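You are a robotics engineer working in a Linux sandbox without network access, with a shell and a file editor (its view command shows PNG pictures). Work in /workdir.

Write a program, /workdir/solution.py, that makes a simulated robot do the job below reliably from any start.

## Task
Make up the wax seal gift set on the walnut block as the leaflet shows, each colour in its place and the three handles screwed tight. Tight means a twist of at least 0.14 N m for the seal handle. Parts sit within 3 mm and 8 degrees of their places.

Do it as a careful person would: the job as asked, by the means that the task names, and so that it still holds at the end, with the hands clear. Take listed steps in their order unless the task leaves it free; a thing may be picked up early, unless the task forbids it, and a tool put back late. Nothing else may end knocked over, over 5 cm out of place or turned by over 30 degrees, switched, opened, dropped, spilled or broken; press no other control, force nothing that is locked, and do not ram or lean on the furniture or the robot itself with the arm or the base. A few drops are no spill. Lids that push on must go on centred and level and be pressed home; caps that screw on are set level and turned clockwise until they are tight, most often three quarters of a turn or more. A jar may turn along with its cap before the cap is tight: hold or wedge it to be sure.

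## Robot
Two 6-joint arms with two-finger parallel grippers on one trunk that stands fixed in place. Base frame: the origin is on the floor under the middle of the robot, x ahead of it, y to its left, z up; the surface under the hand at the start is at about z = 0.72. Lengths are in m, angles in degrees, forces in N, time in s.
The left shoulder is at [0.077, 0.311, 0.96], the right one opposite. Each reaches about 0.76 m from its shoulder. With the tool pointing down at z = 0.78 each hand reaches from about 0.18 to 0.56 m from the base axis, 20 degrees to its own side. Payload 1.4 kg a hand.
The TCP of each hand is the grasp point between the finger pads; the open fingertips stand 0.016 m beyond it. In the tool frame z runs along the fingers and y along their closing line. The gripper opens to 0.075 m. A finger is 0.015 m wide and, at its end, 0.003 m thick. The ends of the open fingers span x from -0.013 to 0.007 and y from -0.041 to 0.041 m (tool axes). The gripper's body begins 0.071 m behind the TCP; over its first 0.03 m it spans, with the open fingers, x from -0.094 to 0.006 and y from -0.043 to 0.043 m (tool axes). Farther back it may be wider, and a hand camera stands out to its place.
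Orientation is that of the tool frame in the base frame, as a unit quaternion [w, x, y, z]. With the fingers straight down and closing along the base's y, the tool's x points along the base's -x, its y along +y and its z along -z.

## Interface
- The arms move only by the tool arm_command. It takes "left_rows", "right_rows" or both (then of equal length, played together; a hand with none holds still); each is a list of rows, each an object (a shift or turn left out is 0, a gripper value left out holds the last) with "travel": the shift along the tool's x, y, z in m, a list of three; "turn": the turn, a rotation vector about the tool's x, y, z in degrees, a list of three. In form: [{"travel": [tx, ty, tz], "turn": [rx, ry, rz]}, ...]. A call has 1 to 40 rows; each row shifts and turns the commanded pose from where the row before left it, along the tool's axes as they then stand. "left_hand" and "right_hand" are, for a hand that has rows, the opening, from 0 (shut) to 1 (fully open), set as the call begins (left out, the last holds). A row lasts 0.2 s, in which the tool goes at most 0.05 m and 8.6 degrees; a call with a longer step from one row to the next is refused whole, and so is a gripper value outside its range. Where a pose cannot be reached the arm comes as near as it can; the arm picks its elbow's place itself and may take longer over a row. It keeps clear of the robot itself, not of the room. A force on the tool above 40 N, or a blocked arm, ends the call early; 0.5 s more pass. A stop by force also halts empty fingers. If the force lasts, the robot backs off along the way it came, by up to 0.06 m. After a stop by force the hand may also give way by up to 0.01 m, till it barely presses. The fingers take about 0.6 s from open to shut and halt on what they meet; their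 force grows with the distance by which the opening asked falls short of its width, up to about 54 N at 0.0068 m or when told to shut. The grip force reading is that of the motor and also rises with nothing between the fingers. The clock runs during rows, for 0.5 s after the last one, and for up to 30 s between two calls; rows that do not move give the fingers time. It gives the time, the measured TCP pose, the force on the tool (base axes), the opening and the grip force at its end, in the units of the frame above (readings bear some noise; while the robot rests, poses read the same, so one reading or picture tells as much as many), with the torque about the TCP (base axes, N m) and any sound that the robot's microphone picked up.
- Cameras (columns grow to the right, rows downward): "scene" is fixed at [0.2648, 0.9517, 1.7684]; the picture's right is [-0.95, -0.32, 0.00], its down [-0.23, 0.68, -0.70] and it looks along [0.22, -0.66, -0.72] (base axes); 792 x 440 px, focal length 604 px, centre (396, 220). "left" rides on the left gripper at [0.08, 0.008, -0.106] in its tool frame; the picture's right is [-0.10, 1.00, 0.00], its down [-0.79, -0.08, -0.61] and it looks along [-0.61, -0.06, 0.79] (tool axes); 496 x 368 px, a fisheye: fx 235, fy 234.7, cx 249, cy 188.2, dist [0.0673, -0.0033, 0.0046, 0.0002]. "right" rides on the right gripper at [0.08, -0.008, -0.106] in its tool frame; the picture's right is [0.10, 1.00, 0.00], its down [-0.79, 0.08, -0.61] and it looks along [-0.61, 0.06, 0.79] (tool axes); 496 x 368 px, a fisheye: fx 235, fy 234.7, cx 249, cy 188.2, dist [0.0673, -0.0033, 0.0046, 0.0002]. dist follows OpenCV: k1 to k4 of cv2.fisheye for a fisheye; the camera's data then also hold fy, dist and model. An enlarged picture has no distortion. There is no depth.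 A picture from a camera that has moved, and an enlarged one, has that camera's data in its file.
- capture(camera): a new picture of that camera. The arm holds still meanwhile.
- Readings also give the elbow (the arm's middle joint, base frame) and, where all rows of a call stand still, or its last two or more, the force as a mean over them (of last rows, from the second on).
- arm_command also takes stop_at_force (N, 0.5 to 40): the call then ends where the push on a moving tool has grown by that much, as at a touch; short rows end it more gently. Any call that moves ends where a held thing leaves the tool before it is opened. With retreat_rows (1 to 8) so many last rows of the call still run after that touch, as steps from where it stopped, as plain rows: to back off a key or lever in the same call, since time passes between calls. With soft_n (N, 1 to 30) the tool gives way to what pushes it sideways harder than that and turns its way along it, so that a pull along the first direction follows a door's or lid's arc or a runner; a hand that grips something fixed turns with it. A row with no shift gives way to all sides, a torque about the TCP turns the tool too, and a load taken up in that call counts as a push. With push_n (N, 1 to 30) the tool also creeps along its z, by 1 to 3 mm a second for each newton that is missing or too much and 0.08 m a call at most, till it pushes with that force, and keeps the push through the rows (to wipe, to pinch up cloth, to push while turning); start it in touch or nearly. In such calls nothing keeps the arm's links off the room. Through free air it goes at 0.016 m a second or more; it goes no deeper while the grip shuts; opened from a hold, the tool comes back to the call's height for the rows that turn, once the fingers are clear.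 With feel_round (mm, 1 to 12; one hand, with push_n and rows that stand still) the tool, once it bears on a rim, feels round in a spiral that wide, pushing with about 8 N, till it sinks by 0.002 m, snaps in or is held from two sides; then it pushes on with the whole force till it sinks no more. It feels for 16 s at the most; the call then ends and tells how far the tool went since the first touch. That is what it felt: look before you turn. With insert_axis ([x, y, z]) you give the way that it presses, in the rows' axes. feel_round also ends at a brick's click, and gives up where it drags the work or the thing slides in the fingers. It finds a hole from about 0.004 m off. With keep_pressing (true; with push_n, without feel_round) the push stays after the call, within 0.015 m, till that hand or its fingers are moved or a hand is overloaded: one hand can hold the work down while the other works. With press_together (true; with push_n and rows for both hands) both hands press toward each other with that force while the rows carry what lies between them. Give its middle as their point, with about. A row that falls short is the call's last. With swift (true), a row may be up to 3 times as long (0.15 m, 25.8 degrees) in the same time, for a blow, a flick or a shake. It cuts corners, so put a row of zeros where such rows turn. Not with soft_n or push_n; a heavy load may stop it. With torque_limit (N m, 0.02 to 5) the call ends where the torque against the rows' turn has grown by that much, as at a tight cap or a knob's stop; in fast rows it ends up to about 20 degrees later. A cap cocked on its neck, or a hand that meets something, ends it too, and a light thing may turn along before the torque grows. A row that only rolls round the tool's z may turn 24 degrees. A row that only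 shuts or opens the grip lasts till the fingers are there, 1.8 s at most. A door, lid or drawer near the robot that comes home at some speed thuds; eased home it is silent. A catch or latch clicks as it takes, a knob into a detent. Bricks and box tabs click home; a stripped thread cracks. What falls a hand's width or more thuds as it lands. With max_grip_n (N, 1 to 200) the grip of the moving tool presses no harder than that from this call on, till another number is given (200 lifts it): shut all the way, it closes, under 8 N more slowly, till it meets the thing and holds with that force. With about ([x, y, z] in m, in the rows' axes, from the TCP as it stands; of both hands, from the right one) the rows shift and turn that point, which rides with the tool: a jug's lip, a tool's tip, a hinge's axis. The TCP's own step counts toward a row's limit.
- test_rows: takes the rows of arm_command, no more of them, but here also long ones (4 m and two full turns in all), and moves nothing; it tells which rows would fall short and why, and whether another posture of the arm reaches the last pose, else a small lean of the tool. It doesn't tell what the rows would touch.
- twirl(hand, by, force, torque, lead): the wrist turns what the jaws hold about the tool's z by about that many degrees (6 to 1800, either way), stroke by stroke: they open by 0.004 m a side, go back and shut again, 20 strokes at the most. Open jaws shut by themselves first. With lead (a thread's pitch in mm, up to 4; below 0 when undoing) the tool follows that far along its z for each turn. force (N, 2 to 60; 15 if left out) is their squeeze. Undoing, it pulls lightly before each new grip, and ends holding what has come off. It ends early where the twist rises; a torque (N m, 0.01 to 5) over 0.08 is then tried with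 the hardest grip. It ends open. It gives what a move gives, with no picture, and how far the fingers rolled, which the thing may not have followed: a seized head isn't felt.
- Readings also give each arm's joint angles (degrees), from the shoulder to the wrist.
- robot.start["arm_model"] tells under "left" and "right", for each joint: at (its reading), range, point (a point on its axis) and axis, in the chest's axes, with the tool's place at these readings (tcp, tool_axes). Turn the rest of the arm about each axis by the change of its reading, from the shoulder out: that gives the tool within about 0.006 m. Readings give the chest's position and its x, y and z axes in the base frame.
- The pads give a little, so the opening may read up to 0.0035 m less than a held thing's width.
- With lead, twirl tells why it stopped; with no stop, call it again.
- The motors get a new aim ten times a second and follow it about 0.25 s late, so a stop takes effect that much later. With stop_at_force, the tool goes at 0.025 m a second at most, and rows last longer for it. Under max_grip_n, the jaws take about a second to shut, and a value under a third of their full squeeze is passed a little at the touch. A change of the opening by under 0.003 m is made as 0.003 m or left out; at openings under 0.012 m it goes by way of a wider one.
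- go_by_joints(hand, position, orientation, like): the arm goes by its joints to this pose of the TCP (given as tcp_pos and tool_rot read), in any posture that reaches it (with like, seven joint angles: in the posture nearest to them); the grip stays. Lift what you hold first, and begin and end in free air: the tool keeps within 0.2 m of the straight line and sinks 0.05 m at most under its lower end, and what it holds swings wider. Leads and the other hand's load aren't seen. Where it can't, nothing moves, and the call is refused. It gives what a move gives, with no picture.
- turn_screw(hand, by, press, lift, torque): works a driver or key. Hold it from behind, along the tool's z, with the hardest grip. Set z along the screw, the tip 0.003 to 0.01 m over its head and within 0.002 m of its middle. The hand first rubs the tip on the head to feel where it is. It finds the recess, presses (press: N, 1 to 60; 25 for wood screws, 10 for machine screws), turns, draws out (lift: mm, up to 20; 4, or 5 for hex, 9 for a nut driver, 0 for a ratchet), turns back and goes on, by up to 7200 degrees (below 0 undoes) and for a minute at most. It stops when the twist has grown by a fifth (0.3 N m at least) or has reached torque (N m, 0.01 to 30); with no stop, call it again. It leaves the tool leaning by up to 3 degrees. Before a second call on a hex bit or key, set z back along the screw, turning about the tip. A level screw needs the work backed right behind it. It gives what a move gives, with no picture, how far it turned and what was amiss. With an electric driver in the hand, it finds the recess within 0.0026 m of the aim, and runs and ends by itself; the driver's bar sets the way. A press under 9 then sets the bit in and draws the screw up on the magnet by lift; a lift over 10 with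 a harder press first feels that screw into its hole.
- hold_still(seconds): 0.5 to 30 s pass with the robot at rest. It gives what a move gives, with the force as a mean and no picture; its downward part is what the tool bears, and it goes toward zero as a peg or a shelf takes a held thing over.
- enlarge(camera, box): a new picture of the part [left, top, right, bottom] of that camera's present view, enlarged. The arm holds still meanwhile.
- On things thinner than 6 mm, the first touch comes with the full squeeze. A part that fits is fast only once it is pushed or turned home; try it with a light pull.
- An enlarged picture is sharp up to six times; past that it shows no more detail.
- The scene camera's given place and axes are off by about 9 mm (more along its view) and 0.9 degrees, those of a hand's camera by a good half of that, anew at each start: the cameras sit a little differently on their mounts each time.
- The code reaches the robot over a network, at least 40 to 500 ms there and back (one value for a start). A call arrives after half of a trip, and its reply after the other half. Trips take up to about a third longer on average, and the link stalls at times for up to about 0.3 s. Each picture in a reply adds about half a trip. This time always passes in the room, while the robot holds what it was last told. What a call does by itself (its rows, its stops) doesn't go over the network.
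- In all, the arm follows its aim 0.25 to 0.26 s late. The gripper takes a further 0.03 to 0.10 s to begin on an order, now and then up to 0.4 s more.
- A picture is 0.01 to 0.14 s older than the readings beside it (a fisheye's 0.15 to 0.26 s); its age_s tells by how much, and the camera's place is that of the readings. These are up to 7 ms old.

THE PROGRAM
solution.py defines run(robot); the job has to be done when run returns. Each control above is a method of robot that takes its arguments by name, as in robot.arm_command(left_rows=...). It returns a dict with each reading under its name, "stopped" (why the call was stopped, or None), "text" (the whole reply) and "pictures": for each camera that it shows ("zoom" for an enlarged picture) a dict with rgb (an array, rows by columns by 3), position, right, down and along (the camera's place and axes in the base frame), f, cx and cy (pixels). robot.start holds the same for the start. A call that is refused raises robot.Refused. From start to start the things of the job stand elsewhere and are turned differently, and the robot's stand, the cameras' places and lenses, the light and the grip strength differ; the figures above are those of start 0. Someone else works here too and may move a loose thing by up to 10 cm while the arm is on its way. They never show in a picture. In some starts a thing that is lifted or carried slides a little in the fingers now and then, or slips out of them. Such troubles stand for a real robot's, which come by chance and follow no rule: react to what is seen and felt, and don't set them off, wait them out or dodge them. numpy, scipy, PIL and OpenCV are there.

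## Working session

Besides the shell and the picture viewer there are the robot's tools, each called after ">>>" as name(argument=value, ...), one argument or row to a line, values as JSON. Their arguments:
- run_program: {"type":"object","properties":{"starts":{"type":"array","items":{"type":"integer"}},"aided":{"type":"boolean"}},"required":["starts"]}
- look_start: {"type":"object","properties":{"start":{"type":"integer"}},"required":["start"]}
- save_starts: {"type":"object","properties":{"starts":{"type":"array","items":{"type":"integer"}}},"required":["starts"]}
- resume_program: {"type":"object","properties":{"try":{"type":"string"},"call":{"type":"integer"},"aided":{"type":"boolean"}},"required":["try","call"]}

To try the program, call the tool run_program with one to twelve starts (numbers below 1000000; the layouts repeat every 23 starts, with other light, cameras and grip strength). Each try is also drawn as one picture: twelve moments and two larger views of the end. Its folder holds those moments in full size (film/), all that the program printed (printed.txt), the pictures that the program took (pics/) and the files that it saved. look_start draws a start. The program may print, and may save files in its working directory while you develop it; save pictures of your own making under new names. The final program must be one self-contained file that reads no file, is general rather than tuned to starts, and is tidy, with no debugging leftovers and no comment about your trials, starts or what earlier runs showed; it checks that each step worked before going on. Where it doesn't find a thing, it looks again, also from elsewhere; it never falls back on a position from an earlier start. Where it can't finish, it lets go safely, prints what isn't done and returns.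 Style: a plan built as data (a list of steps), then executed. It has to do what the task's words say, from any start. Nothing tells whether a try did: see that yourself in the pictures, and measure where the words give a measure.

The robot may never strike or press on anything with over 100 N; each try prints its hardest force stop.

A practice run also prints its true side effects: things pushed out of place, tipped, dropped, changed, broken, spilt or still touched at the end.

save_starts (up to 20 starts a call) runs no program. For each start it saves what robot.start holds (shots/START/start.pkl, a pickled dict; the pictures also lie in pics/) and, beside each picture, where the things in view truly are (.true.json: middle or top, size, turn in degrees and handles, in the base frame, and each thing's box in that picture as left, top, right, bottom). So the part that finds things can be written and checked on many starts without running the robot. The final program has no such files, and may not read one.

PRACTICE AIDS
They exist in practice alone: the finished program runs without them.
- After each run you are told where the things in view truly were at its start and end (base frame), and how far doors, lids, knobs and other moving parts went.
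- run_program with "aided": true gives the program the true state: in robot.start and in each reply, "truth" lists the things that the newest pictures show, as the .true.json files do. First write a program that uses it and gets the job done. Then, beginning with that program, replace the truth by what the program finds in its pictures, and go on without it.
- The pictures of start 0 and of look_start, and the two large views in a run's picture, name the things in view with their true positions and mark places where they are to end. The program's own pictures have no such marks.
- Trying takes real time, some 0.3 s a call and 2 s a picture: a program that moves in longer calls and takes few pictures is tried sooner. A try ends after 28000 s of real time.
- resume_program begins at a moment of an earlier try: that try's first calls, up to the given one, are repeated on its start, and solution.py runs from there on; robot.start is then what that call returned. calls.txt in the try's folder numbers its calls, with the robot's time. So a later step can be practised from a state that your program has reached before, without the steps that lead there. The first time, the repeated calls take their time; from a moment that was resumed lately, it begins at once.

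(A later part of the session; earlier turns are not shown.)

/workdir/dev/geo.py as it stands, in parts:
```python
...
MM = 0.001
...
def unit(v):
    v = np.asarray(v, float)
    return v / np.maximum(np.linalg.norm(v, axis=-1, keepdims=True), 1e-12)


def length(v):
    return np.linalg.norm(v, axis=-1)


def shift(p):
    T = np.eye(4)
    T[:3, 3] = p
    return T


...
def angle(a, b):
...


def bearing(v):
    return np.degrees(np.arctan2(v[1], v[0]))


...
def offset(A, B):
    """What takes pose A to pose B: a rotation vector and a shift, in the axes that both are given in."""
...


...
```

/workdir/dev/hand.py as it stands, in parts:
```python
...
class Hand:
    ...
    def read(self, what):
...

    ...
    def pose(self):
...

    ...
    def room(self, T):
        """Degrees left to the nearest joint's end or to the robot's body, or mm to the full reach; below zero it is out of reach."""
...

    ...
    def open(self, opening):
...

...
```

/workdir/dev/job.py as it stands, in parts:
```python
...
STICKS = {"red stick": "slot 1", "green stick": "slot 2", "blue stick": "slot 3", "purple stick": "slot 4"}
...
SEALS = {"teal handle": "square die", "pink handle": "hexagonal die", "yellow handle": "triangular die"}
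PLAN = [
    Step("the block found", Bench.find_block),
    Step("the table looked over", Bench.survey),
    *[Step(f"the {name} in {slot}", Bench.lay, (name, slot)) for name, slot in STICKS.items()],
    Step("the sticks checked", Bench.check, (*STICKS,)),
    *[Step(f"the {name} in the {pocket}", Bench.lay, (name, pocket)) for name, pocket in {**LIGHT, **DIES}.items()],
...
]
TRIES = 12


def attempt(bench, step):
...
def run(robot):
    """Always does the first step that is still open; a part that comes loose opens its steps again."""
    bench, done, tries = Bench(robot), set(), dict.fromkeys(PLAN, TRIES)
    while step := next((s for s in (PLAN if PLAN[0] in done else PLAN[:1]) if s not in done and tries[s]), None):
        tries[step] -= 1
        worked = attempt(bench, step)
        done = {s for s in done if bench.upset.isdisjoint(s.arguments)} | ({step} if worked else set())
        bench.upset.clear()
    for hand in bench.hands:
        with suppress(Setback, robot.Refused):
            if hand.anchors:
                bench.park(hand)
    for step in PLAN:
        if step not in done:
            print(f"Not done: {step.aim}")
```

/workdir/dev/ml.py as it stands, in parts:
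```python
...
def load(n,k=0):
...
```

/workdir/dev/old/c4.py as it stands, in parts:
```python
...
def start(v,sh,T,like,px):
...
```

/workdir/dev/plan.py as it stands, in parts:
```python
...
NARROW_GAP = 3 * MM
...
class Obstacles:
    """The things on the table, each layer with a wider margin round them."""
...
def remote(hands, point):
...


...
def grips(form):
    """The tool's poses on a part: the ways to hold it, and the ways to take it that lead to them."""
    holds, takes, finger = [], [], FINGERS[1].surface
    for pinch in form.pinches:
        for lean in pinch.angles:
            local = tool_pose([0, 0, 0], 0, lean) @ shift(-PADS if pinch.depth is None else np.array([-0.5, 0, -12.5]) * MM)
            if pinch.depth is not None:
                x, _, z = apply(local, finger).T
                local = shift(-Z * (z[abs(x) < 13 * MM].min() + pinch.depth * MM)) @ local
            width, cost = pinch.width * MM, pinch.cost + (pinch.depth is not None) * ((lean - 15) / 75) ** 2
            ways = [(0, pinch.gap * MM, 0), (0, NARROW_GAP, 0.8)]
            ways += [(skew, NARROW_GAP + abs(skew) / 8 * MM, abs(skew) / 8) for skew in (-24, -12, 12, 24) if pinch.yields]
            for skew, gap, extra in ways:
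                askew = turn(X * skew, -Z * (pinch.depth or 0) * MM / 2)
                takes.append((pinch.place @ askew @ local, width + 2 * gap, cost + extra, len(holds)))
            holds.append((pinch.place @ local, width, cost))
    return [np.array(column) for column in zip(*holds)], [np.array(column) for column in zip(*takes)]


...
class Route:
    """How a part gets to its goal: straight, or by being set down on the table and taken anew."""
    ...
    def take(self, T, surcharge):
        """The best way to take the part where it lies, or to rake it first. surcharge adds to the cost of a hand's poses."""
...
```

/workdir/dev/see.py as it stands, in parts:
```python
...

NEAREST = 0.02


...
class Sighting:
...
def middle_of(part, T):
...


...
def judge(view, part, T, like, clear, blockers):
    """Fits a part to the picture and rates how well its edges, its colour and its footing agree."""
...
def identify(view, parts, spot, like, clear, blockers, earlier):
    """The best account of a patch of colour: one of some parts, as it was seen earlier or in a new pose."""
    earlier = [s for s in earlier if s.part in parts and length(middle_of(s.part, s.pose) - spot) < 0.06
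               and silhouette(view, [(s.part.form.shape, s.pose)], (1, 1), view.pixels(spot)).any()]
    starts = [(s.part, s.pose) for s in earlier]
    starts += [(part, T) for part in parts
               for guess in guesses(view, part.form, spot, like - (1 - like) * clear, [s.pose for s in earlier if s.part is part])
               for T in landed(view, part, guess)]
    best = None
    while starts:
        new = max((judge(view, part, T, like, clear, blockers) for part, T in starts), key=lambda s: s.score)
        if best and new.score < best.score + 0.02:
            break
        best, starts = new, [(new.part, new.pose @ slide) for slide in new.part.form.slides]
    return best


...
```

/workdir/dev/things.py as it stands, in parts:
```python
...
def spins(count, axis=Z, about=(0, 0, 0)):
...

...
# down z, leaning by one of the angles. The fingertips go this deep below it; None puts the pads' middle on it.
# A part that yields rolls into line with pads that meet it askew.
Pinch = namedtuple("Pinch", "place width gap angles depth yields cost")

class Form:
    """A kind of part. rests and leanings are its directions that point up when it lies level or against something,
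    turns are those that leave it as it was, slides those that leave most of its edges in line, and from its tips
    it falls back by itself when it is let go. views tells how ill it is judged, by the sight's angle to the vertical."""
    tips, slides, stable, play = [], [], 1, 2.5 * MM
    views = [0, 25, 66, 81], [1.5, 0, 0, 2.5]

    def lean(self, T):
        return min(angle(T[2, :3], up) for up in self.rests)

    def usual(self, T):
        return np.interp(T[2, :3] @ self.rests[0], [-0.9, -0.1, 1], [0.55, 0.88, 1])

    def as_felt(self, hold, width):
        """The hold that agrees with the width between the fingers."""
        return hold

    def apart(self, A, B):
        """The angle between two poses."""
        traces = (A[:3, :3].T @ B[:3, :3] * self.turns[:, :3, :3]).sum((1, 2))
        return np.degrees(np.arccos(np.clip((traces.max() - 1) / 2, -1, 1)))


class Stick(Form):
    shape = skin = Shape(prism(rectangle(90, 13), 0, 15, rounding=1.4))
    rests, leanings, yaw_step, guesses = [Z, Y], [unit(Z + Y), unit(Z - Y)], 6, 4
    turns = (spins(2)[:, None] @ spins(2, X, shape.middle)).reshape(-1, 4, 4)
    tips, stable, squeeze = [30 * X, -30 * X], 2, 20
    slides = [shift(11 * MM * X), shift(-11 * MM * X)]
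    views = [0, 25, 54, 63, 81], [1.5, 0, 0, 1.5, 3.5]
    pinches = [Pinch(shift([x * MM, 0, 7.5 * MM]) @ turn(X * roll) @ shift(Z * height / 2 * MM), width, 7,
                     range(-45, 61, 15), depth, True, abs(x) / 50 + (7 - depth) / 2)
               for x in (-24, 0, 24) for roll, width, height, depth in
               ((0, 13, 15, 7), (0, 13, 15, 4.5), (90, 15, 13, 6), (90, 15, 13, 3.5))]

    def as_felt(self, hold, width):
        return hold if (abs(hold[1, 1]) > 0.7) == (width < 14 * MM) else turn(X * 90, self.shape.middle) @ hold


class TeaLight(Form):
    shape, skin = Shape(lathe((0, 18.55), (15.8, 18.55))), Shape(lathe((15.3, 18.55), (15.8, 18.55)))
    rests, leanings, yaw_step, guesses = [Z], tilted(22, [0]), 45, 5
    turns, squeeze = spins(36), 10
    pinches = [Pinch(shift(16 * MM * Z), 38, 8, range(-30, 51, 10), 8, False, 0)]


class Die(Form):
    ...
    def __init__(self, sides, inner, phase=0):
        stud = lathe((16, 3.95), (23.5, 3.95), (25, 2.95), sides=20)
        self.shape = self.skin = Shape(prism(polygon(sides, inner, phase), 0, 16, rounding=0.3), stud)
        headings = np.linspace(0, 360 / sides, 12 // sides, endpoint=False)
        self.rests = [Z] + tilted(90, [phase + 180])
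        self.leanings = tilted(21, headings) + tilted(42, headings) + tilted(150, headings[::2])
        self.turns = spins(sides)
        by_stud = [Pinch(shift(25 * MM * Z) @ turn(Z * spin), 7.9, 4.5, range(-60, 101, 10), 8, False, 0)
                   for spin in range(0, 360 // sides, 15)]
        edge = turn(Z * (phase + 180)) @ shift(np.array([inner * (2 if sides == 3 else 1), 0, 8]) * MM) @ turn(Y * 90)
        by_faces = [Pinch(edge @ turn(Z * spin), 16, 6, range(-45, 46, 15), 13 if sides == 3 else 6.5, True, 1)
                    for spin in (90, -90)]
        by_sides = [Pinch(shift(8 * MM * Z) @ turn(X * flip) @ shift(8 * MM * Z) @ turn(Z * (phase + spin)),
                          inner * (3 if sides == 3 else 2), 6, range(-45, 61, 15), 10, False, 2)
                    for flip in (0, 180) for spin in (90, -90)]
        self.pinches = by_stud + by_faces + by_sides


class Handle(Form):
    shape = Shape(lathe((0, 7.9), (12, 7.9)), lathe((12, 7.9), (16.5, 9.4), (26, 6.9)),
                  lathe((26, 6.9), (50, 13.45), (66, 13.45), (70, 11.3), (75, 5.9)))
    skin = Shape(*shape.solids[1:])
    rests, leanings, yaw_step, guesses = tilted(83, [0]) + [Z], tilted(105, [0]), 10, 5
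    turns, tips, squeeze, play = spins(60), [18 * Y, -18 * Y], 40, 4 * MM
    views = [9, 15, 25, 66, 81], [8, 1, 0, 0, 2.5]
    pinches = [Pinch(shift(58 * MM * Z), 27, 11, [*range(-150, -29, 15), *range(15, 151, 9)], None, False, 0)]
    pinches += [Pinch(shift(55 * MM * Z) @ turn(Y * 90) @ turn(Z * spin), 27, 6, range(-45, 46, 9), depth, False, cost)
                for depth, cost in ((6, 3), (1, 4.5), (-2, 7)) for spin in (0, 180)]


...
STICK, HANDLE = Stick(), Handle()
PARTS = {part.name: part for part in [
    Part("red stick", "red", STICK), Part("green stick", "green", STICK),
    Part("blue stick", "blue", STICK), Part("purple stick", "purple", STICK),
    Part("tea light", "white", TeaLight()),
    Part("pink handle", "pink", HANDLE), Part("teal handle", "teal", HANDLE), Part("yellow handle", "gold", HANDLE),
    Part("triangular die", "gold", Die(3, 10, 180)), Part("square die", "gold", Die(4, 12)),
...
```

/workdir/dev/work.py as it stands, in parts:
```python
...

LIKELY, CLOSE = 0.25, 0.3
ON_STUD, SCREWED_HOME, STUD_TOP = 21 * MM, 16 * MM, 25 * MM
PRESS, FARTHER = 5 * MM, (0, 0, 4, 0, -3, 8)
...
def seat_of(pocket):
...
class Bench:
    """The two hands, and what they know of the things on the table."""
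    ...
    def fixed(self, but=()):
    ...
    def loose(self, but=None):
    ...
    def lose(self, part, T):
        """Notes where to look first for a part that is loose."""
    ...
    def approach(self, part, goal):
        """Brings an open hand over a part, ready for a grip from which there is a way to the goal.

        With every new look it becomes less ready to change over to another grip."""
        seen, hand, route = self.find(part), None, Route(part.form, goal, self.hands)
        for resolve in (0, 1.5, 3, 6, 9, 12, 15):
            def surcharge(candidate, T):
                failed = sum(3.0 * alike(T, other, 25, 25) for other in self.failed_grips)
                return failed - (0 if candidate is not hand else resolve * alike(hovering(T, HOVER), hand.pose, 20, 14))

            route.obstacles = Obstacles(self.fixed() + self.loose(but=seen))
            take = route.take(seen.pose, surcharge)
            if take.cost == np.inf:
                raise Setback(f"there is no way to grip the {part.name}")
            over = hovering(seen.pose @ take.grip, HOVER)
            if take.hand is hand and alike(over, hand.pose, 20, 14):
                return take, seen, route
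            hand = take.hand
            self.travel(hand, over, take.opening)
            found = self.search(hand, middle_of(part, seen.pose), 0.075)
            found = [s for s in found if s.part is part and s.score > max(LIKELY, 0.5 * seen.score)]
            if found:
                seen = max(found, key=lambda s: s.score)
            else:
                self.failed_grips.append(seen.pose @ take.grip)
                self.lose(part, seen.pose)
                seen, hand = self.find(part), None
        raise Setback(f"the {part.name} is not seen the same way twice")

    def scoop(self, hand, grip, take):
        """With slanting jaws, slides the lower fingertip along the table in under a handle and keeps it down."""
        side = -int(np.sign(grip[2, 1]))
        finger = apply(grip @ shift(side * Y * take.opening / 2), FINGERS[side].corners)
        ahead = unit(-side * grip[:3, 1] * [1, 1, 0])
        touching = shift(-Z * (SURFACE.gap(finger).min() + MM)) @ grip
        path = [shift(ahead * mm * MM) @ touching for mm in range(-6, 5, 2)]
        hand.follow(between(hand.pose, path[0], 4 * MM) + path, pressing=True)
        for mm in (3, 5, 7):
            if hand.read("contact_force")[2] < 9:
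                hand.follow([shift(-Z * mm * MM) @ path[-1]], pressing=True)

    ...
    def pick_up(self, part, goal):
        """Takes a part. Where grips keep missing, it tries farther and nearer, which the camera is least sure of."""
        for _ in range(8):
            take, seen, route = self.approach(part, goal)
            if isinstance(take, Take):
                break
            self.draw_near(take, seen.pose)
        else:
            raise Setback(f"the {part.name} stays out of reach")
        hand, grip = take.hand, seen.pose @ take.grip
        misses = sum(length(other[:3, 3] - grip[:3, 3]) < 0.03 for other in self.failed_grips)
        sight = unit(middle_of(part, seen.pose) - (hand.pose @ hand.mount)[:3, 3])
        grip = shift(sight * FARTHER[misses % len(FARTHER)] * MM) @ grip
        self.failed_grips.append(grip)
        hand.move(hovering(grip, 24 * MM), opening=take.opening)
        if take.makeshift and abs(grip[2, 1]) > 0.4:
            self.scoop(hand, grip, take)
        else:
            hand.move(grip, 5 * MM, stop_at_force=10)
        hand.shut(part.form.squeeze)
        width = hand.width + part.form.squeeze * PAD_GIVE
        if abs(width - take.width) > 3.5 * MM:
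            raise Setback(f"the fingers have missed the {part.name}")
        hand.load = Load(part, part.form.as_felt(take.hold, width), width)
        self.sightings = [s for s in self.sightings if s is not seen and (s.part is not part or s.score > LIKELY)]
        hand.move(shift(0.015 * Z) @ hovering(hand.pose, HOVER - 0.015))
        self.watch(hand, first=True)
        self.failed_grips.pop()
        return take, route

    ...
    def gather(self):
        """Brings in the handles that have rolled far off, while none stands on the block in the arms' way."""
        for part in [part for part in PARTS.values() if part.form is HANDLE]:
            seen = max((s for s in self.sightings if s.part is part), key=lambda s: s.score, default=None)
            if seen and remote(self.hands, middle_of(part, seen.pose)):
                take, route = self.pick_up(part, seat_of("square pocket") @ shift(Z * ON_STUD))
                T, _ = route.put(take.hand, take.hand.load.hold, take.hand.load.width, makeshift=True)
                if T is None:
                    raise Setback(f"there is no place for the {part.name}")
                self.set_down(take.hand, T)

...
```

```bash
cd /workdir/dev; mkdir -p old/v039; cp geo.py vis.py things.py hand.py see.py plan.py work.py job.py tr.py old/v039/
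python3 - <<'E'
import re
def sub(f, a, b, n=1):
    s = open(f).read(); assert s.count(a) >= 1, (f, a); 
    if n == 1: assert s.count(a) == 1, (f, a, s.count(a))
    open(f, "w").write(s.replace(a, b))
sub("things.py", '''# A part that yields rolls into line with pads that meet it askew.
Pinch = namedtuple("Pinch", "place width gap angles depth yields cost")''', '''# The pads may also meet the part askew by one of the skews; it then rolls into line with them.
Pinch = namedtuple("Pinch", "place width gap angles depth skews cost")''')
sub("things.py", '''    it falls back by itself when it is let go. views tells how ill it is judged, by the sight's angle to the vertical."""
    tips, slides, stable, play = [], [], 1, 2.5 * MM
''', '''    it falls back by itself when it is let go. views tells how ill it is judged, by the sight's angle to the vertical.
    Along scooping, in mm, a slanting fingertip goes toward it on the ground."""
    tips, slides, stable, play, scooping = [], [], 1, 2.5 * MM, [-2]
''')
sub("things.py", '''    def as_felt(self, hold, width):
        """The hold that agrees with the width between the fingers."""
''', '''    def is_unclear(self, T, sight):
        """Whether a view hardly shows which way round the part lies."""
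        return False

    def as_felt(self, hold, width):
        """The hold that agrees with the width between the fingers."""
''')
sub("things.py", '''                     range(-45, 61, 15), depth, True, abs(x) / 50 + (7 - depth) / 2)
               for x in (-24, 0, 24) for roll, width, height, depth in
               ((0, 13, 15, 7), (0, 13, 15, 4.5), (90, 15, 13, 6), (90, 15, 13, 3.5))]
''', '''                     range(-45, 61, 15), depth, skews, abs(x) / 50 + cost)
               for x in (-24, 0, 24) for roll, width, height, depth, skews, cost in (
                   (0, 13, 15, 7, [12], 0), (0, 13, 15, 4.5, [12], 1.25), (0, 13, 15, 11, [24, 33], 3),
                   (90, 15, 13, 6, [12], 0.5), (90, 15, 13, 3.5, [12], 1.75), (90, 15, 13, 8.5, [24, 33], 3))]
''')
sub("things.py", "range(-30, 51, 10), 8, False, 0)]", "range(-30, 51, 10), 8, [], 0)]")
sub("things.py", "range(-60, 101, 10), 8, False, 0)", "range(-60, 101, 10), 8, [], 0)")
sub("things.py", "13 if sides == 3 else 6.5, True, 1)", "13 if sides == 3 else 6.5, [12, 24], 1)")
sub("things.py", "range(-45, 61, 15), 10, False, 2)", "range(-45, 61, 15), 10, [], 2)")
sub("things.py", '''        self.pinches = by_stud + by_faces + by_sides
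''', '''        self.pinches = by_stud + by_faces + by_sides

    def is_unclear(self, T, sight):
        return abs(T[2, 2]) < 0.5 and abs(T[:3, 2] @ sight) > 0.57
''')
sub("things.py", "*range(15, 151, 9)], None, False, 0)]", "*range(15, 151, 9)], None, [], 0)]")
sub("things.py", "range(-45, 46, 9), depth, False, cost)", "range(-45, 46, 9), depth, [], cost)")
sub("things.py", "turns, tips, squeeze, play = spins(60), [18 * Y, -18 * Y], 40, 4 * MM", "turns, tips, squeeze, play, scooping = spins(60), [18 * Y, -18 * Y], 40, 4 * MM, range(-6, 5, 2)")
sub("plan.py", '''            ways += [(skew, NARROW_GAP + abs(skew) / 8 * MM, abs(skew) / 8) for skew in (-24, -12, 12, 24) if pinch.yields]
''', '''            ways += [(side * skew, NARROW_GAP + skew / 8 * MM, skew / 8) for side in (-1, 1) for skew in pinch.skews]
''')
sub("work.py", '''    def scoop(self, hand, grip, take):
        """With slanting jaws, slides the lower fingertip along the table in under a handle and keeps it down."""''', '''    def scoop(self, hand, form, grip, take):
        """With slanting jaws, sets the lower fingertip on the ground, slides it up to a part and keeps it down."""''')
sub("work.py", "for mm in range(-6, 5, 2)]", "for mm in form.scooping]")
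sub("work.py", '''        if take.makeshift and abs(grip[2, 1]) > 0.4:
            self.scoop(hand, grip, take)''', '''        if take.makeshift and abs(grip[2, 1]) > 0.38:
            self.scoop(hand, part.form, grip, take)''')
sub("see.py", '''    """The best account of a patch of colour: one of some parts, as it was seen earlier or in a new pose."""
''', '''    """The best account of a patch of colour: one of some parts, as it was seen earlier or in a new pose."""
    def belief(new):
        form = new.part.form
        known = any(s.part is new.part and s.score > LIKELY and s.distance < CLOSE and form.apart(s.pose, new.pose) < 20
                    for s in earlier)
        return new.score * (1.3 if known and form.is_unclear(new.pose, unit(spot - view.eye)) else 1)

''')
sub("see.py", '''        new = max((judge(view, part, T, like, clear, blockers) for part, T in starts), key=lambda s: s.score)
        if best and new.score''', '''        new = max((judge(view, part, T, like, clear, blockers) for part, T in starts), key=belief)
        if best and new.score''')
sub("see.py", "NEAREST = 0.02\n", "NEAREST, CLOSE, LIKELY = 0.02, 0.3, 0.25\n")
sub("work.py", "LIKELY, CLOSE = 0.25, 0.3\n", "")
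E
grep -n "failed_grips" work.py tr.py; cat c84.py; cat c62.py | head -60; ls /workdir/runs | awk -F_ '{print $1}' | sort -u | tail -12 | tr '\n' ' '
```

```text
work.py:34:        self.sightings, self.placed, self.upset, self.failed_grips = [], {}, set(), []
work.py:252:                failed = sum(3.0 * alike(T, other, 25, 25) for other in self.failed_grips)
work.py:269:                self.failed_grips.append(seen.pose @ take.grip)
work.py:302:        misses = sum(length(other[:3, 3] - grip[:3, 3]) < 0.03 for other in self.failed_grips)
work.py:305:        self.failed_grips.append(grip)
work.py:319:        self.failed_grips.pop()
"""lying dies: score of the right and the flipped pose, by the angle between the stud and the eye"""
from ov import *
import sys
FL=turn(X*180,(0,0,8*MM))
for run in sys.argv[1:]:
  for d in sorted(glob.glob('/workdir/runs/%03d_start*'%int(run))):
    s=d.split('start')[-1]; V=views(run,s); B=None; n=0
    for c in sorted(V):
        r=V[c]
        for t in r['truth'] or []:
            if 'walnut' in t['name']: B=t
        if r['load'] or B is None: continue
        for name,T,q in r['items']:
            if 'die' not in name or abs(T[2,2])>.5 or q<.3: continue
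            part=PARTS[name]; m=middle_of(part,T)
            if length(m-r['pose'][:3,3])>.3: continue
            o=np.array(B['centre'])+[0,0,.01]
            t=[t for t in r['truth'] if name.split()[0] in t['name'] and length(t['centre']-o-m)<.02]
            if not t: continue
            n+=1
            if n>14: continue
            v=getview(run,s,r); tool=r['pose']@inv(r['mount'])
            bl=[(FINGERS[k], tool @ shift(k * Y * r['width'] / 2)) for k in (-1, 1)] + [(PALM, tool)]+[(PARTS[k].form.shape,P) for k,P in r['placed'].items()]
            taken=grown(silhouette(v,bl),2); like=colour_map(v,'gold',True)*(1-taken)
            H=[judge(v,part,P,like,1-taken,bl+[(RAISED,HERE)]) for P in (T,T@FL)]
            e=[abs((t[0]['centre']-o-middle_of(part,h.pose))@T[:3,2]) for h in H]
            if e[1]<e[0]: H=H[::-1]
            a=angle(v.eye-m,H[0].pose[:3,2])
            print(run,s,c,name[:3],'stud-eye %3.0f right %.2f wrong %.2f ratio %.2f'%(a,H[0].score,H[1].score,H[0].score/H[1].score),'FLIPPED'*int(e[1]<e[0]),flush=True)
from lib import *
# smoke test of the motions with an ideal robot and mocked looks
S=pickle.load(open('/workdir/shots/0/start.pkl','rb'))
class R:
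    start=S; Refused=KeyError
    def __init__(s): s.r=dict(S); s.n=0
    def arm_command(s,**a):
        h='left' if 'left_rows' in a else 'right'; T=read_pose(s.r,h); assert 1<=len(a[h+'_rows'])<=40
        for r in a[h+'_rows']:
            t,v=np.array(r.get('travel',[0,0,0.])),np.array(r.get('turn',[0,0,0.])); assert length(t)<=.05 and length(v)<=8.6
            T=T@frame(turn(v)[:3,:3],t)
        s.r=dict(s.r); s.r[h+'_tcp_pos']=T[:3,3]; s.r[h+'_tool_rot']=np.roll(Rotation.from_matrix(T[:3,:3]).as_quat(),1); s.r['stopped']=None; s.n+=1
        if h+'_hand' in a: s.r[h+'_width']=max(a[h+'_hand']*.075,s.w if a[h+'_hand']==0 else 0)
        import json; json.dumps(a)
        return s.r
r=R(); b=Bench(r)
for h in b.hands: h.base=shift([-.515,-.025,-.748]); h.anchors=[0]
def find(part):
    s=Sighting(part,P[part.name],.8,.2); b.sightings=[s]; return s
b.find=find; b.search=lambda *a:[s for s in b.sightings]; b.watch=lambda h,p=None,first=False:h.pose@inv(h.load.hold)
b.examine=lambda *a:0.; b.amiss=lambda *a,**k:[]
P={'square die':shift([-.15,-.2,TABLE]),'teal handle':attitude(HANDLE,HANDLE.rests[0],90,[.2,-.08,TABLE+.0121])}
_l=b.lose
def lose(part,T): P[part.name]=T; _l(part,T)
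b.lose=lose
r.w=.0066; b.put('square die',seat_of('square pocket'),POCKET_DEPTH); print(r.n)
r.w=.026; k=[0]
def hc(*a): k[0]+=1; return .004*(k[0]<3)
highest_corner=hc
try: b.screw_on('teal handle','square die')
except Setback as e: print(e)
print(r.n)
028 029 030 031 032 033 034 035 036 037 038 039 
```

```bash
cd /workdir/dev; python3 - <<'E'
def sub(f, a, b, n=1):
    s = open(f).read(); assert s.count(a) == 1, (f, a, s.count(a))
    open(f, "w").write(s.replace(a, b))
sub("work.py", "self.sightings, self.placed, self.upset, self.failed_grips = [], {}, set(), []", "self.sightings, self.placed, self.upset, self.failed_grips, self.misses = [], {}, set(), [], Counter()")
sub("work.py", '''        With every new look it becomes less ready to change over to another grip."""''', '''        With every new look it becomes less ready to change over to another grip. A grip from over which the part
        looks quite different, or does not show, counts as failed."""''')
sub("work.py", '''            found = [s for s in found if s.part is part and s.score > max(LIKELY, 0.5 * seen.score)]
            if found:
                seen = max(found, key=lambda s: s.score)
            else:
                self.failed_grips.append(seen.pose @ take.grip)
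                self.lose(part, seen.pose)
''', '''            found = [s for s in found if s.part is part and s.score > max(LIKELY, 0.5 * seen.score)]
            if all(part.form.apart(s.pose, seen.pose) > 60 for s in found):
                self.failed_grips.append(seen.pose @ take.grip)
            if found:
                seen = max(found, key=lambda s: s.score)
            else:
                self.lose(part, seen.pose)
''')
sub("work.py", '''        misses = sum(length(other[:3, 3] - grip[:3, 3]) < 0.03 for other in self.failed_grips)
''', '')
sub("work.py", '''        grip = shift(sight * FARTHER[misses % len(FARTHER)] * MM) @ grip
        self.failed_grips.append(grip)
''', '''        grip = shift(sight * FARTHER[self.misses[part.name] % len(FARTHER)] * MM) @ grip
        self.failed_grips.append(grip)
        self.misses[part.name] += 1
''')
sub("work.py", '''        self.failed_grips.pop()
''', '''        self.failed_grips.pop()
        del self.misses[part.name]
''')
sub("job.py", '''TRIES = 12
''', '''ROUNDS = (8, 12)
''')
sub("job.py", '''    """Always does the first step that is still open; a part that comes loose opens its steps again."""
    bench, done, tries = Bench(robot), set(), dict.fromkeys(PLAN, TRIES)
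    while step := next((s for s in (PLAN if PLAN[0] in done else PLAN[:1]) if s not in done and tries[s]), None):
        tries[step] -= 1
        worked = attempt(bench, step)
        done = {s for s in done if bench.upset.isdisjoint(s.arguments)} | ({step} if worked else set())
        bench.upset.clear()
''', '''    """Always does the first step that is still open; a part that comes loose opens its steps again.

    A step that has failed too often is left for the next round."""
    bench, done, failures = Bench(robot), set(), Counter()
    for limit in ROUNDS:
        while step := next((s for s in (PLAN if PLAN[0] in done else PLAN[:1]) if s not in done and failures[s] < limit), None):
            worked = attempt(bench, step)
            failures[step] += not worked
            done = {s for s in done if bench.upset.isdisjoint(s.arguments)} | ({step} if worked else set())
            bench.upset.clear()
''')
E
head -30 geo.py; cat lib.py; cat ov.py | head -40; cat build.py
```

```text
from collections import namedtuple
from contextlib import suppress
from dataclasses import dataclass
from functools import cache, cached_property
from itertools import product

import cv2
import numpy as np
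from scipy.interpolate import interp1d
from scipy.spatial import ConvexHull
from scipy.spatial.transform import Rotation

# ---------------------------------------------------------------- geometry

MM = 0.001
X, Y, Z = np.eye(3)


def unit(v):
    v = np.asarray(v, float)
    return v / np.maximum(np.linalg.norm(v, axis=-1, keepdims=True), 1e-12)


def length(v):
    return np.linalg.norm(v, axis=-1)


def shift(p):
    T = np.eye(4)
    T[:3, 3] = p
import os
for _f in ('geo','vis','things','hand','see','plan','work','job','dbg'): exec(open('/workdir/dev/'+_f+'.py').read())
from ml import *
np.set_printoptions(precision=2,suppress=True,linewidth=200)
def LV(l): return View(l['pic'],l['pose'])
def loadrun(name): return pickle.load(open(glob.glob(f'/workdir/runs/{name}*/log.pkl')[0],'rb'))
"""ov.py RUN START calls [cols width]: overlays"""
from lib import *
from PIL import Image, ImageDraw
def rundir(run,start): return glob.glob(f'/workdir/runs/{int(run):03d}_start{start}')[0]
def views(run,start):
    V=pickle.load(open(rundir(run,start)+'/log.pkl','rb'))['views']; F=sorted(glob.glob(rundir(run,start)+'/pics/*zoom.png'),key=lambda f:int(f.split('/')[-1].split('_')[0]))
    for v,f in zip(V[::-1],F[::-1]): v['file']=f
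    return {v['call']:v for v in V}
def getview(run,start,r):
    f=r['file']
    return View(dict(rgb=np.array(Image.open(f).convert('RGB')),f=r['f'],cx=r['centre'][0]+.5,cy=r['centre'][1]+.5),r['pose'])
if __name__=='__main__':
    run,start=sys.argv[1:3]; V=views(run,start); ims=[]; calls=[]
    for a in sys.argv[3].split(','):
        lo,hi=map(int,(a+'-'+a).split('-')[:2]); calls+=[c for c in V if lo<=c<=hi]
    for c in calls:
        r=V[c]; v=getview(run,start,r)
        im=Image.fromarray(overlay(v,[(FIXTURE,HERE,(0,255,255))]*('loc' in r)+[(PARTS[n].form.shape,T,(255,0,255)) for n,T,q in r['items']]))
        ImageDraw.Draw(im).text((3,15),'call %d'%c,fill=(255,255,0)); ims.append(np.array(im))
    mont(ims,cols=int(sys.argv[4]) if len(sys.argv)>4 else 3,w=int(sys.argv[5]) if len(sys.argv)>5 else None)
"""build.py [final | steps=0,1,5 | resume=RUN,START,STEP]"""
import sys,glob,pickle,base64
A=dict(a.split('=') if '=' in a else (a,1) for a in sys.argv[1:])
s=''.join(open(f'/workdir/dev/{f}.py').read() for f in 'geo vis things hand see plan work job'.split())
if 'final' not in A:
    R=''
    if 'resume' in A:
        run,start,step=map(int,A['resume'].split(',')); d=glob.glob(f'/workdir/runs/{run:03d}_start{start}')[0]
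        m=[m for m in pickle.load(open(d+'/log.pkl','rb'))['marks'] if m['step']==step][0]; R=base64.b64encode(pickle.dumps(m)).decode(); print(d.split('/')[-1],'call',m['call'])
    s+='\nLIMIT=%s'%A.get('limit',4)+'\nRESUME=%r\nSTEPS=%r\n'%(R,[int(x) for x in A['steps'].split(',')] if 'steps' in A else None)+open('/workdir/dev/tr.py').read()
if 'exp' in A: s+=open('/workdir/dev/%s.py'%A['exp']).read()
open('/workdir/solution.py','w').write(s); compile(s,'s','exec')
```

```bash
cd /workdir/dev; sed -i 's/^from collections import namedtuple/from collections import Counter, namedtuple/' geo.py
cat > c85.py <<'E'
"""cost of taking each handle at gather time, with the earlier handles standing"""
from ov import *
import sys,time
S=pickle.load(open('/workdir/shots/0/start.pkl','rb'))
class R: start=S
seen_layouts=set()
for run in sys.argv[1:]:
  for d in sorted(glob.glob('/workdir/runs/%03d_start*'%int(run))):
    s=int(d.split('start')[-1])
    if s%23 in seen_layouts or not os.path.exists(d+'/log.pkl'): continue
    M=[m for m in pickle.load(open(d+'/log.pkl','rb'))['marks'] if m['step']==12]
    if not M: continue
    m=M[0]
    if len(m['placed'])<8 or 'bias' not in m['hands'][0]: continue
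    seen_layouts.add(s%23)
    b=Bench(R)
    for h,dd in zip(b.hands,m['hands']): h.__dict__.update(dd)
    b.sightings=[Sighting(PARTS[n],*r) for n,*r in m['sightings']]; b.placed=m['placed']
    standing=[]; gone=[]
    for name,die in SEALS.items():
        part=PARTS[name]; seen=max((x for x in b.sightings if x.part is part),key=lambda x:x.score,default=None)
        goal=b.placed[die]@shift(Z*ON_STUD)
        if seen:
            out=[]
            for st in ([],standing):
                t0=time.time()
                w=Route(HANDLE,goal,b.hands,Obstacles(b.fixed()+b.loose(but=seen)+st)).take(seen.pose,lambda h,T:0)
                out.append('%s %.1f%s'%(type(w).__name__,w.cost,' M'*bool(getattr(w,'makeshift',0))))
            print(run,s,'L%d'%(s%23),name[:4],(middle_of(part,seen.pose)*1000).round(),'remote'*remote(b.hands,middle_of(part,seen.pose)),out,'%.0fs'%(time.time()-t0),flush=True)
        else: print(run,s,name,'unseen')
        standing.append((HANDLE.shape,goal))
E
OMP_NUM_THREADS=1 timeout 560 python3 c85.py 39 38 37 36 35 34 33 31 30 29 28 27 26 25
```

```text
Traceback (most recent call last):
  File "/workdir/dev/c85.py", line 29, in <module>
    print(run,s,'L%d'%(s%23),name[:4],(middle_of(part,seen.pose)*1000).round(),'remote'*remote(b.hands,middle_of(part,seen.pose)),out,'%.0fs'%(time.time()-t0),flush=True)
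                                                                               ~~~~~~~~^~~~~~~~~~~~~~~~~~~~~~~~~~~~~~~~~~~~~~~~~~
TypeError: can't multiply sequence by non-int of type 'numpy.bool'
```

```bash
cd /workdir/dev; sed -i "s/'remote'\*remote(b.hands,middle_of(part,seen.pose))/'remote'*bool(remote(b.hands,middle_of(part,seen.pose)))/" c85.py
OMP_NUM_THREADS=1 timeout 560 python3 c85.py 39 38 37 36 35 34 33 31 30 29 28 27 26 25
```

```text
39 101 L9 teal [ -11. -270.   -5.]  ['Take 0.7', 'Take 0.7'] 0s
39 101 L9 pink [ -27. -181.   -7.]  ['Take 0.7', 'Take 0.7'] 8s
39 101 L9 yell [222. -78. -15.] remote ['Rake 14.2', 'Rake 14.2'] 8s
39 105 L13 teal [ 183. -243.  -15.]  ['Take 6.4 M', 'Take 6.4 M'] 5s
39 105 L13 pink [ -36. -392.  -16.]  ['Take 0.9', 'Take 0.9'] 6s
39 105 L13 yell [ -75. -163.   -7.]  ['Take 3.8 M', 'Take 3.8 M'] 5s
39 106 L14 teal [-105. -168.   -8.]  ['Take 0.6', 'Take 0.6'] 0s
39 106 L14 pink [-127.  -92.  -11.]  ['Take 3.0', 'Take 3.0'] 7s
39 106 L14 yell [  98. -205.   -7.]  ['Take 5.7 M', 'Take 6.0 M'] 6s
39 111 L19 teal [  15. -202.   -2.]  ['Take 1.3', 'Take 1.3'] 6s
39 111 L19 pink [-173.  -27.  -16.]  ['Take 0.3', 'Take 0.3'] 7s
39 111 L19 yell [ -77. -379.  -12.]  ['Take 0.7', 'Take 0.7'] 0s
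39 112 L20 teal [ 131. -169.  -10.]  ['Take 0.7', 'Take 0.7'] 6s
39 112 L20 pink [-150. -305.  -16.]  ['Take 1.6', 'Take 1.6'] 0s
39 112 L20 yell [  88. -248.   -7.]  ['Take 3.0', 'Take 3.0'] 0s
39 113 L21 teal [-180. -268.  -16.]  ['Take 0.3', 'Take 0.3'] 0s
39 113 L21 pink [  17. -176.   -4.]  ['Take 1.6', 'Take 1.6'] 0s
39 113 L21 yell [118. -42.  -6.]  ['Take 1.3', 'Rake 17.2'] 6s
39 93 L1 teal [-126. -161.   -9.]  ['Take 1.7', 'Take 1.7'] 0s
39 93 L1 pink [-140. -307.  -11.]  ['Take 2.1', 'Take 2.1'] 0s
39 93 L1 yell [ -15. -372.  -11.]  ['Take 1.2', 'Take 1.2'] 0s
39 94 L2 teal [ 175. -246.  -15.]  ['Take 1.4', 'Take 1.4'] 7s
39 94 L2 pink [ 135. -371.   -9.]  ['Take 3.5', 'Take 3.5'] 0s
39 94 L2 yell [ -75. -291.   -6.]  ['Take 0.6', 'Take 0.6'] 0s
31 69 L0 teal [ -60. -324.   -7.]  ['Take 0.1', 'Take 0.1'] 0s
31 69 L0 pink [ 130. -334.  -12.]  ['Take 1.3', 'Take 1.3'] 7s
31 69 L0 yell [ -11. -238.   -6.]  ['Take 0.0', 'Take 0.0'] 7s
31 72 L3 teal [-128. -364.   -9.]  ['Take 0.0', 'Take 0.0'] 8s
31 72 L3 pink [ -35. -235.   -7.]  ['Take 0.1', 'Take 0.1'] 7s
31 72 L3 yell [148. -86. -15.] remote ['Take 8.3 M', 'Take 11.0 M'] 8s
31 73 L4 teal [ 148. -187.  -14.]  ['Take 3.6', 'Take 3.6'] 6s
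31 73 L4 pink [-226.  -54.  -16.]  ['Take 0.4', 'Take 0.4'] 7s
31 73 L4 yell [ -70. -318.   -7.]  ['Take 0.9', 'Take 0.9'] 0s
31 74 L5 teal [  85. -224.   -9.]  ['Take 5.8 M', 'Take 5.8 M'] 6s
31 74 L5 pink [-129. -231.   -9.]  ['Take 1.1', 'Take 1.1'] 0s
31 74 L5 yell [ -52. -347.   -6.]  ['Take 0.7', 'Take 0.7'] 0s
31 75 L6 teal [-131. -265.  -11.]  ['Take 0.0', 'Take 0.0'] 7s
31 75 L6 pink [  -8. -299.   -7.]  ['Take 0.8', 'Take 0.8'] 0s
31 75 L6 yell [  22. -199.   -2.]  ['Take 2.7', 'Take 0.7'] 7s
31 76 L7 teal [ 125. -257.  -10.]  ['Take 3.8', 'Take 3.8'] 8s
31 76 L7 pink [126. -93.  -7.]  ['Take 2.6', 'Take 5.9'] 8s
31 76 L7 yell [  43. -431.  -15.]  ['Take 0.1', 'Take 0.1'] 8s
31 77 L8 teal [-101. -305.   -7.]  ['Take 1.8', 'Take 1.8'] 0s
31 77 L8 pink [ -89. -251.   -6.]  ['Take 0.5', 'Take 0.5'] 0s
31 77 L8 yell [   8. -303.   -2.]  ['Take 0.7', 'Take 0.7'] 0s
31 79 L10 teal [  60. -445.  -16.]  ['Take 0.0', 'Take 0.0'] 5s
31 79 L10 pink [ 200. -157.  -15.] remote ['Rake 10.6', 'Rake 11.9'] 6s
31 79 L10 yell [-128.  -44.  -12.]  ['Take 2.5', 'Take 2.5'] 0s
31 80 L11 teal [  -3. -300.   -7.]  ['Take 3.7', 'Take 3.7'] 0s
31 80 L11 pink [-146. -393.  -16.]  ['Take 0.1', 'Take 0.1'] 9s
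31 80 L11 yell [ 170. -228.  -16.] remote ['Rake 12.3', 'Rake 12.4'] 8s
```

```bash
cd /workdir/dev; python3 - <<'E'
def sub(f, a, b, n=1):
    s = open(f).read(); assert s.count(a) == 1, (f, a, s.count(a))
    open(f, "w").write(s.replace(a, b))
sub("work.py", '''        """Brings in the handles that have rolled far off, while none stands on the block in the arms' way."""
''', '''        """Brings in the handles that lie far off or behind the block, while none stands on it in the arms' way."""
        def awkward(point):
            return remote(self.hands, point) or (point[0] > 0.075 and abs(point[1]) < 0.15)

''')
sub("work.py", "if seen and remote(self.hands, middle_of(part, seen.pose)):", "if seen and awkward(middle_of(part, seen.pose)):")
E
OMP_NUM_THREADS=1 python3 c62.py
cat > c86.py <<'E'
"""takes for the first close sightings of sticks"""
from ov import *
import sys,time
S=pickle.load(open('/workdir/shots/0/start.pkl','rb'))
class R: start=S
seen_layouts=set()
for run in sys.argv[1:]:
  for d in sorted(glob.glob('/workdir/runs/%03d_start*'%int(run))):
    s=int(d.split('start')[-1])
    if s%23 in seen_layouts or not os.path.exists(d+'/log.pkl'): continue
    M=pickle.load(open(d+'/log.pkl','rb'))['marks']
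    if not any(m['step']==5 for m in M) or 'bias' not in M[0]['hands'][0]: continue
    seen_layouts.add(s%23)
    for k,(name,slot) in enumerate(STICKS.items()):
        m=[m for m in M if m['step']==2+k][0]
        b=Bench(R)
        for h,dd in zip(b.hands,m['hands']): h.__dict__.update(dd)
        b.sightings=[Sighting(PARTS[n],*r) for n,*r in m['sightings']]; b.placed=m['placed']
        part=PARTS[name]; seen=max((x for x in b.sightings if x.part is part),key=lambda x:x.score,default=None)
        if not seen: print(s,name,'unseen'); continue
        if middle_of(part,seen.pose)[0]<.05: continue
        t0=time.time()
        w=Route(STICK,seat_of(slot),b.hands,Obstacles(b.fixed()+b.loose(but=seen))).take(seen.pose,lambda h,T:0)
        G=seen.pose@w.grip
        print(run,s,'L%d'%(s%23),name[:4],(middle_of(part,seen.pose)*1000).round(),'yaw%.0f'%(bearing(seen.pose[:3,0])%180),'%s %s %.1f%s'%(type(w).__name__,w.hand.name,w.cost,' M'*bool(getattr(w,'makeshift',0))),'roll%.0f'%(angle(G[:3,1],Z)-90),'skew%.0f'%length(offset(w.grip,getattr(w,'hold',w.grip))[0]),'room%.0f'%w.hand.room(G),'%.0fs'%(time.time()-t0),flush=True)
E
OMP_NUM_THREADS=1 timeout 560 python3 c86.py 39 38 37 36 35 34 33 31 30 29 28 27 26 25
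```

```text
20
the teal handle stays out of reach
68
39 104 L12 purp [ 72. 354. -11.] yaw4 Take left 0.0 roll-1 skew0 room59 0s
39 106 L14 gree [ 65. 361. -12.] yaw40 Take left 1.2 roll-0 skew0 room18 0s
39 108 L16 gree [111. 271. -10.] yaw99 Take left 10.8 M roll-26 skew24 room34 1s
39 108 L16 blue [ 69. 354. -11.] yaw176 Take left 0.4 roll-3 skew0 room33 0s
39 112 L20 red  [ 84. 246. -11.] yaw144 Take left 0.9 roll-2 skew0 room29 0s
39 94 L2 red  [ 57. 361. -12.] yaw91 Take left 1.8 roll13 skew12 room39 0s
39 94 L2 blue [115. 296.  -8.] yaw84 Take left 3.4 roll14 skew12 room15 0s
39 94 L2 purp [ 80. 192. -11.] yaw148 Take left 0.9 roll3 skew0 room32 0s
31 69 L0 red  [ 62. 216. -11.] yaw2 Take left 0.1 roll1 skew0 room45 0s
31 69 L0 gree [ 90. 307. -11.] yaw123 Take left 1.0 roll-2 skew0 room26 0s
31 72 L3 purp [ 65. 314. -11.] yaw104 Take left 2.0 roll13 skew12 room29 0s
31 73 L4 blue [102. 313. -11.] yaw73 Take left 2.1 roll13 skew12 room29 0s
31 74 L5 gree [ 71. 379. -13.] yaw36 Take left 0.6 roll12 skew0 room49 0s
31 75 L6 red  [110. 175. -11.] yaw82 Take left 10.9 M roll26 skew24 room35 1s
31 80 L11 purp [ 79. 383. -13.] yaw132 Take left 7.2 M roll-18 skew24 room32 1s
```

```bash
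cd /workdir/dev; python3 build.py limit=14
```

```text
(no output)
```

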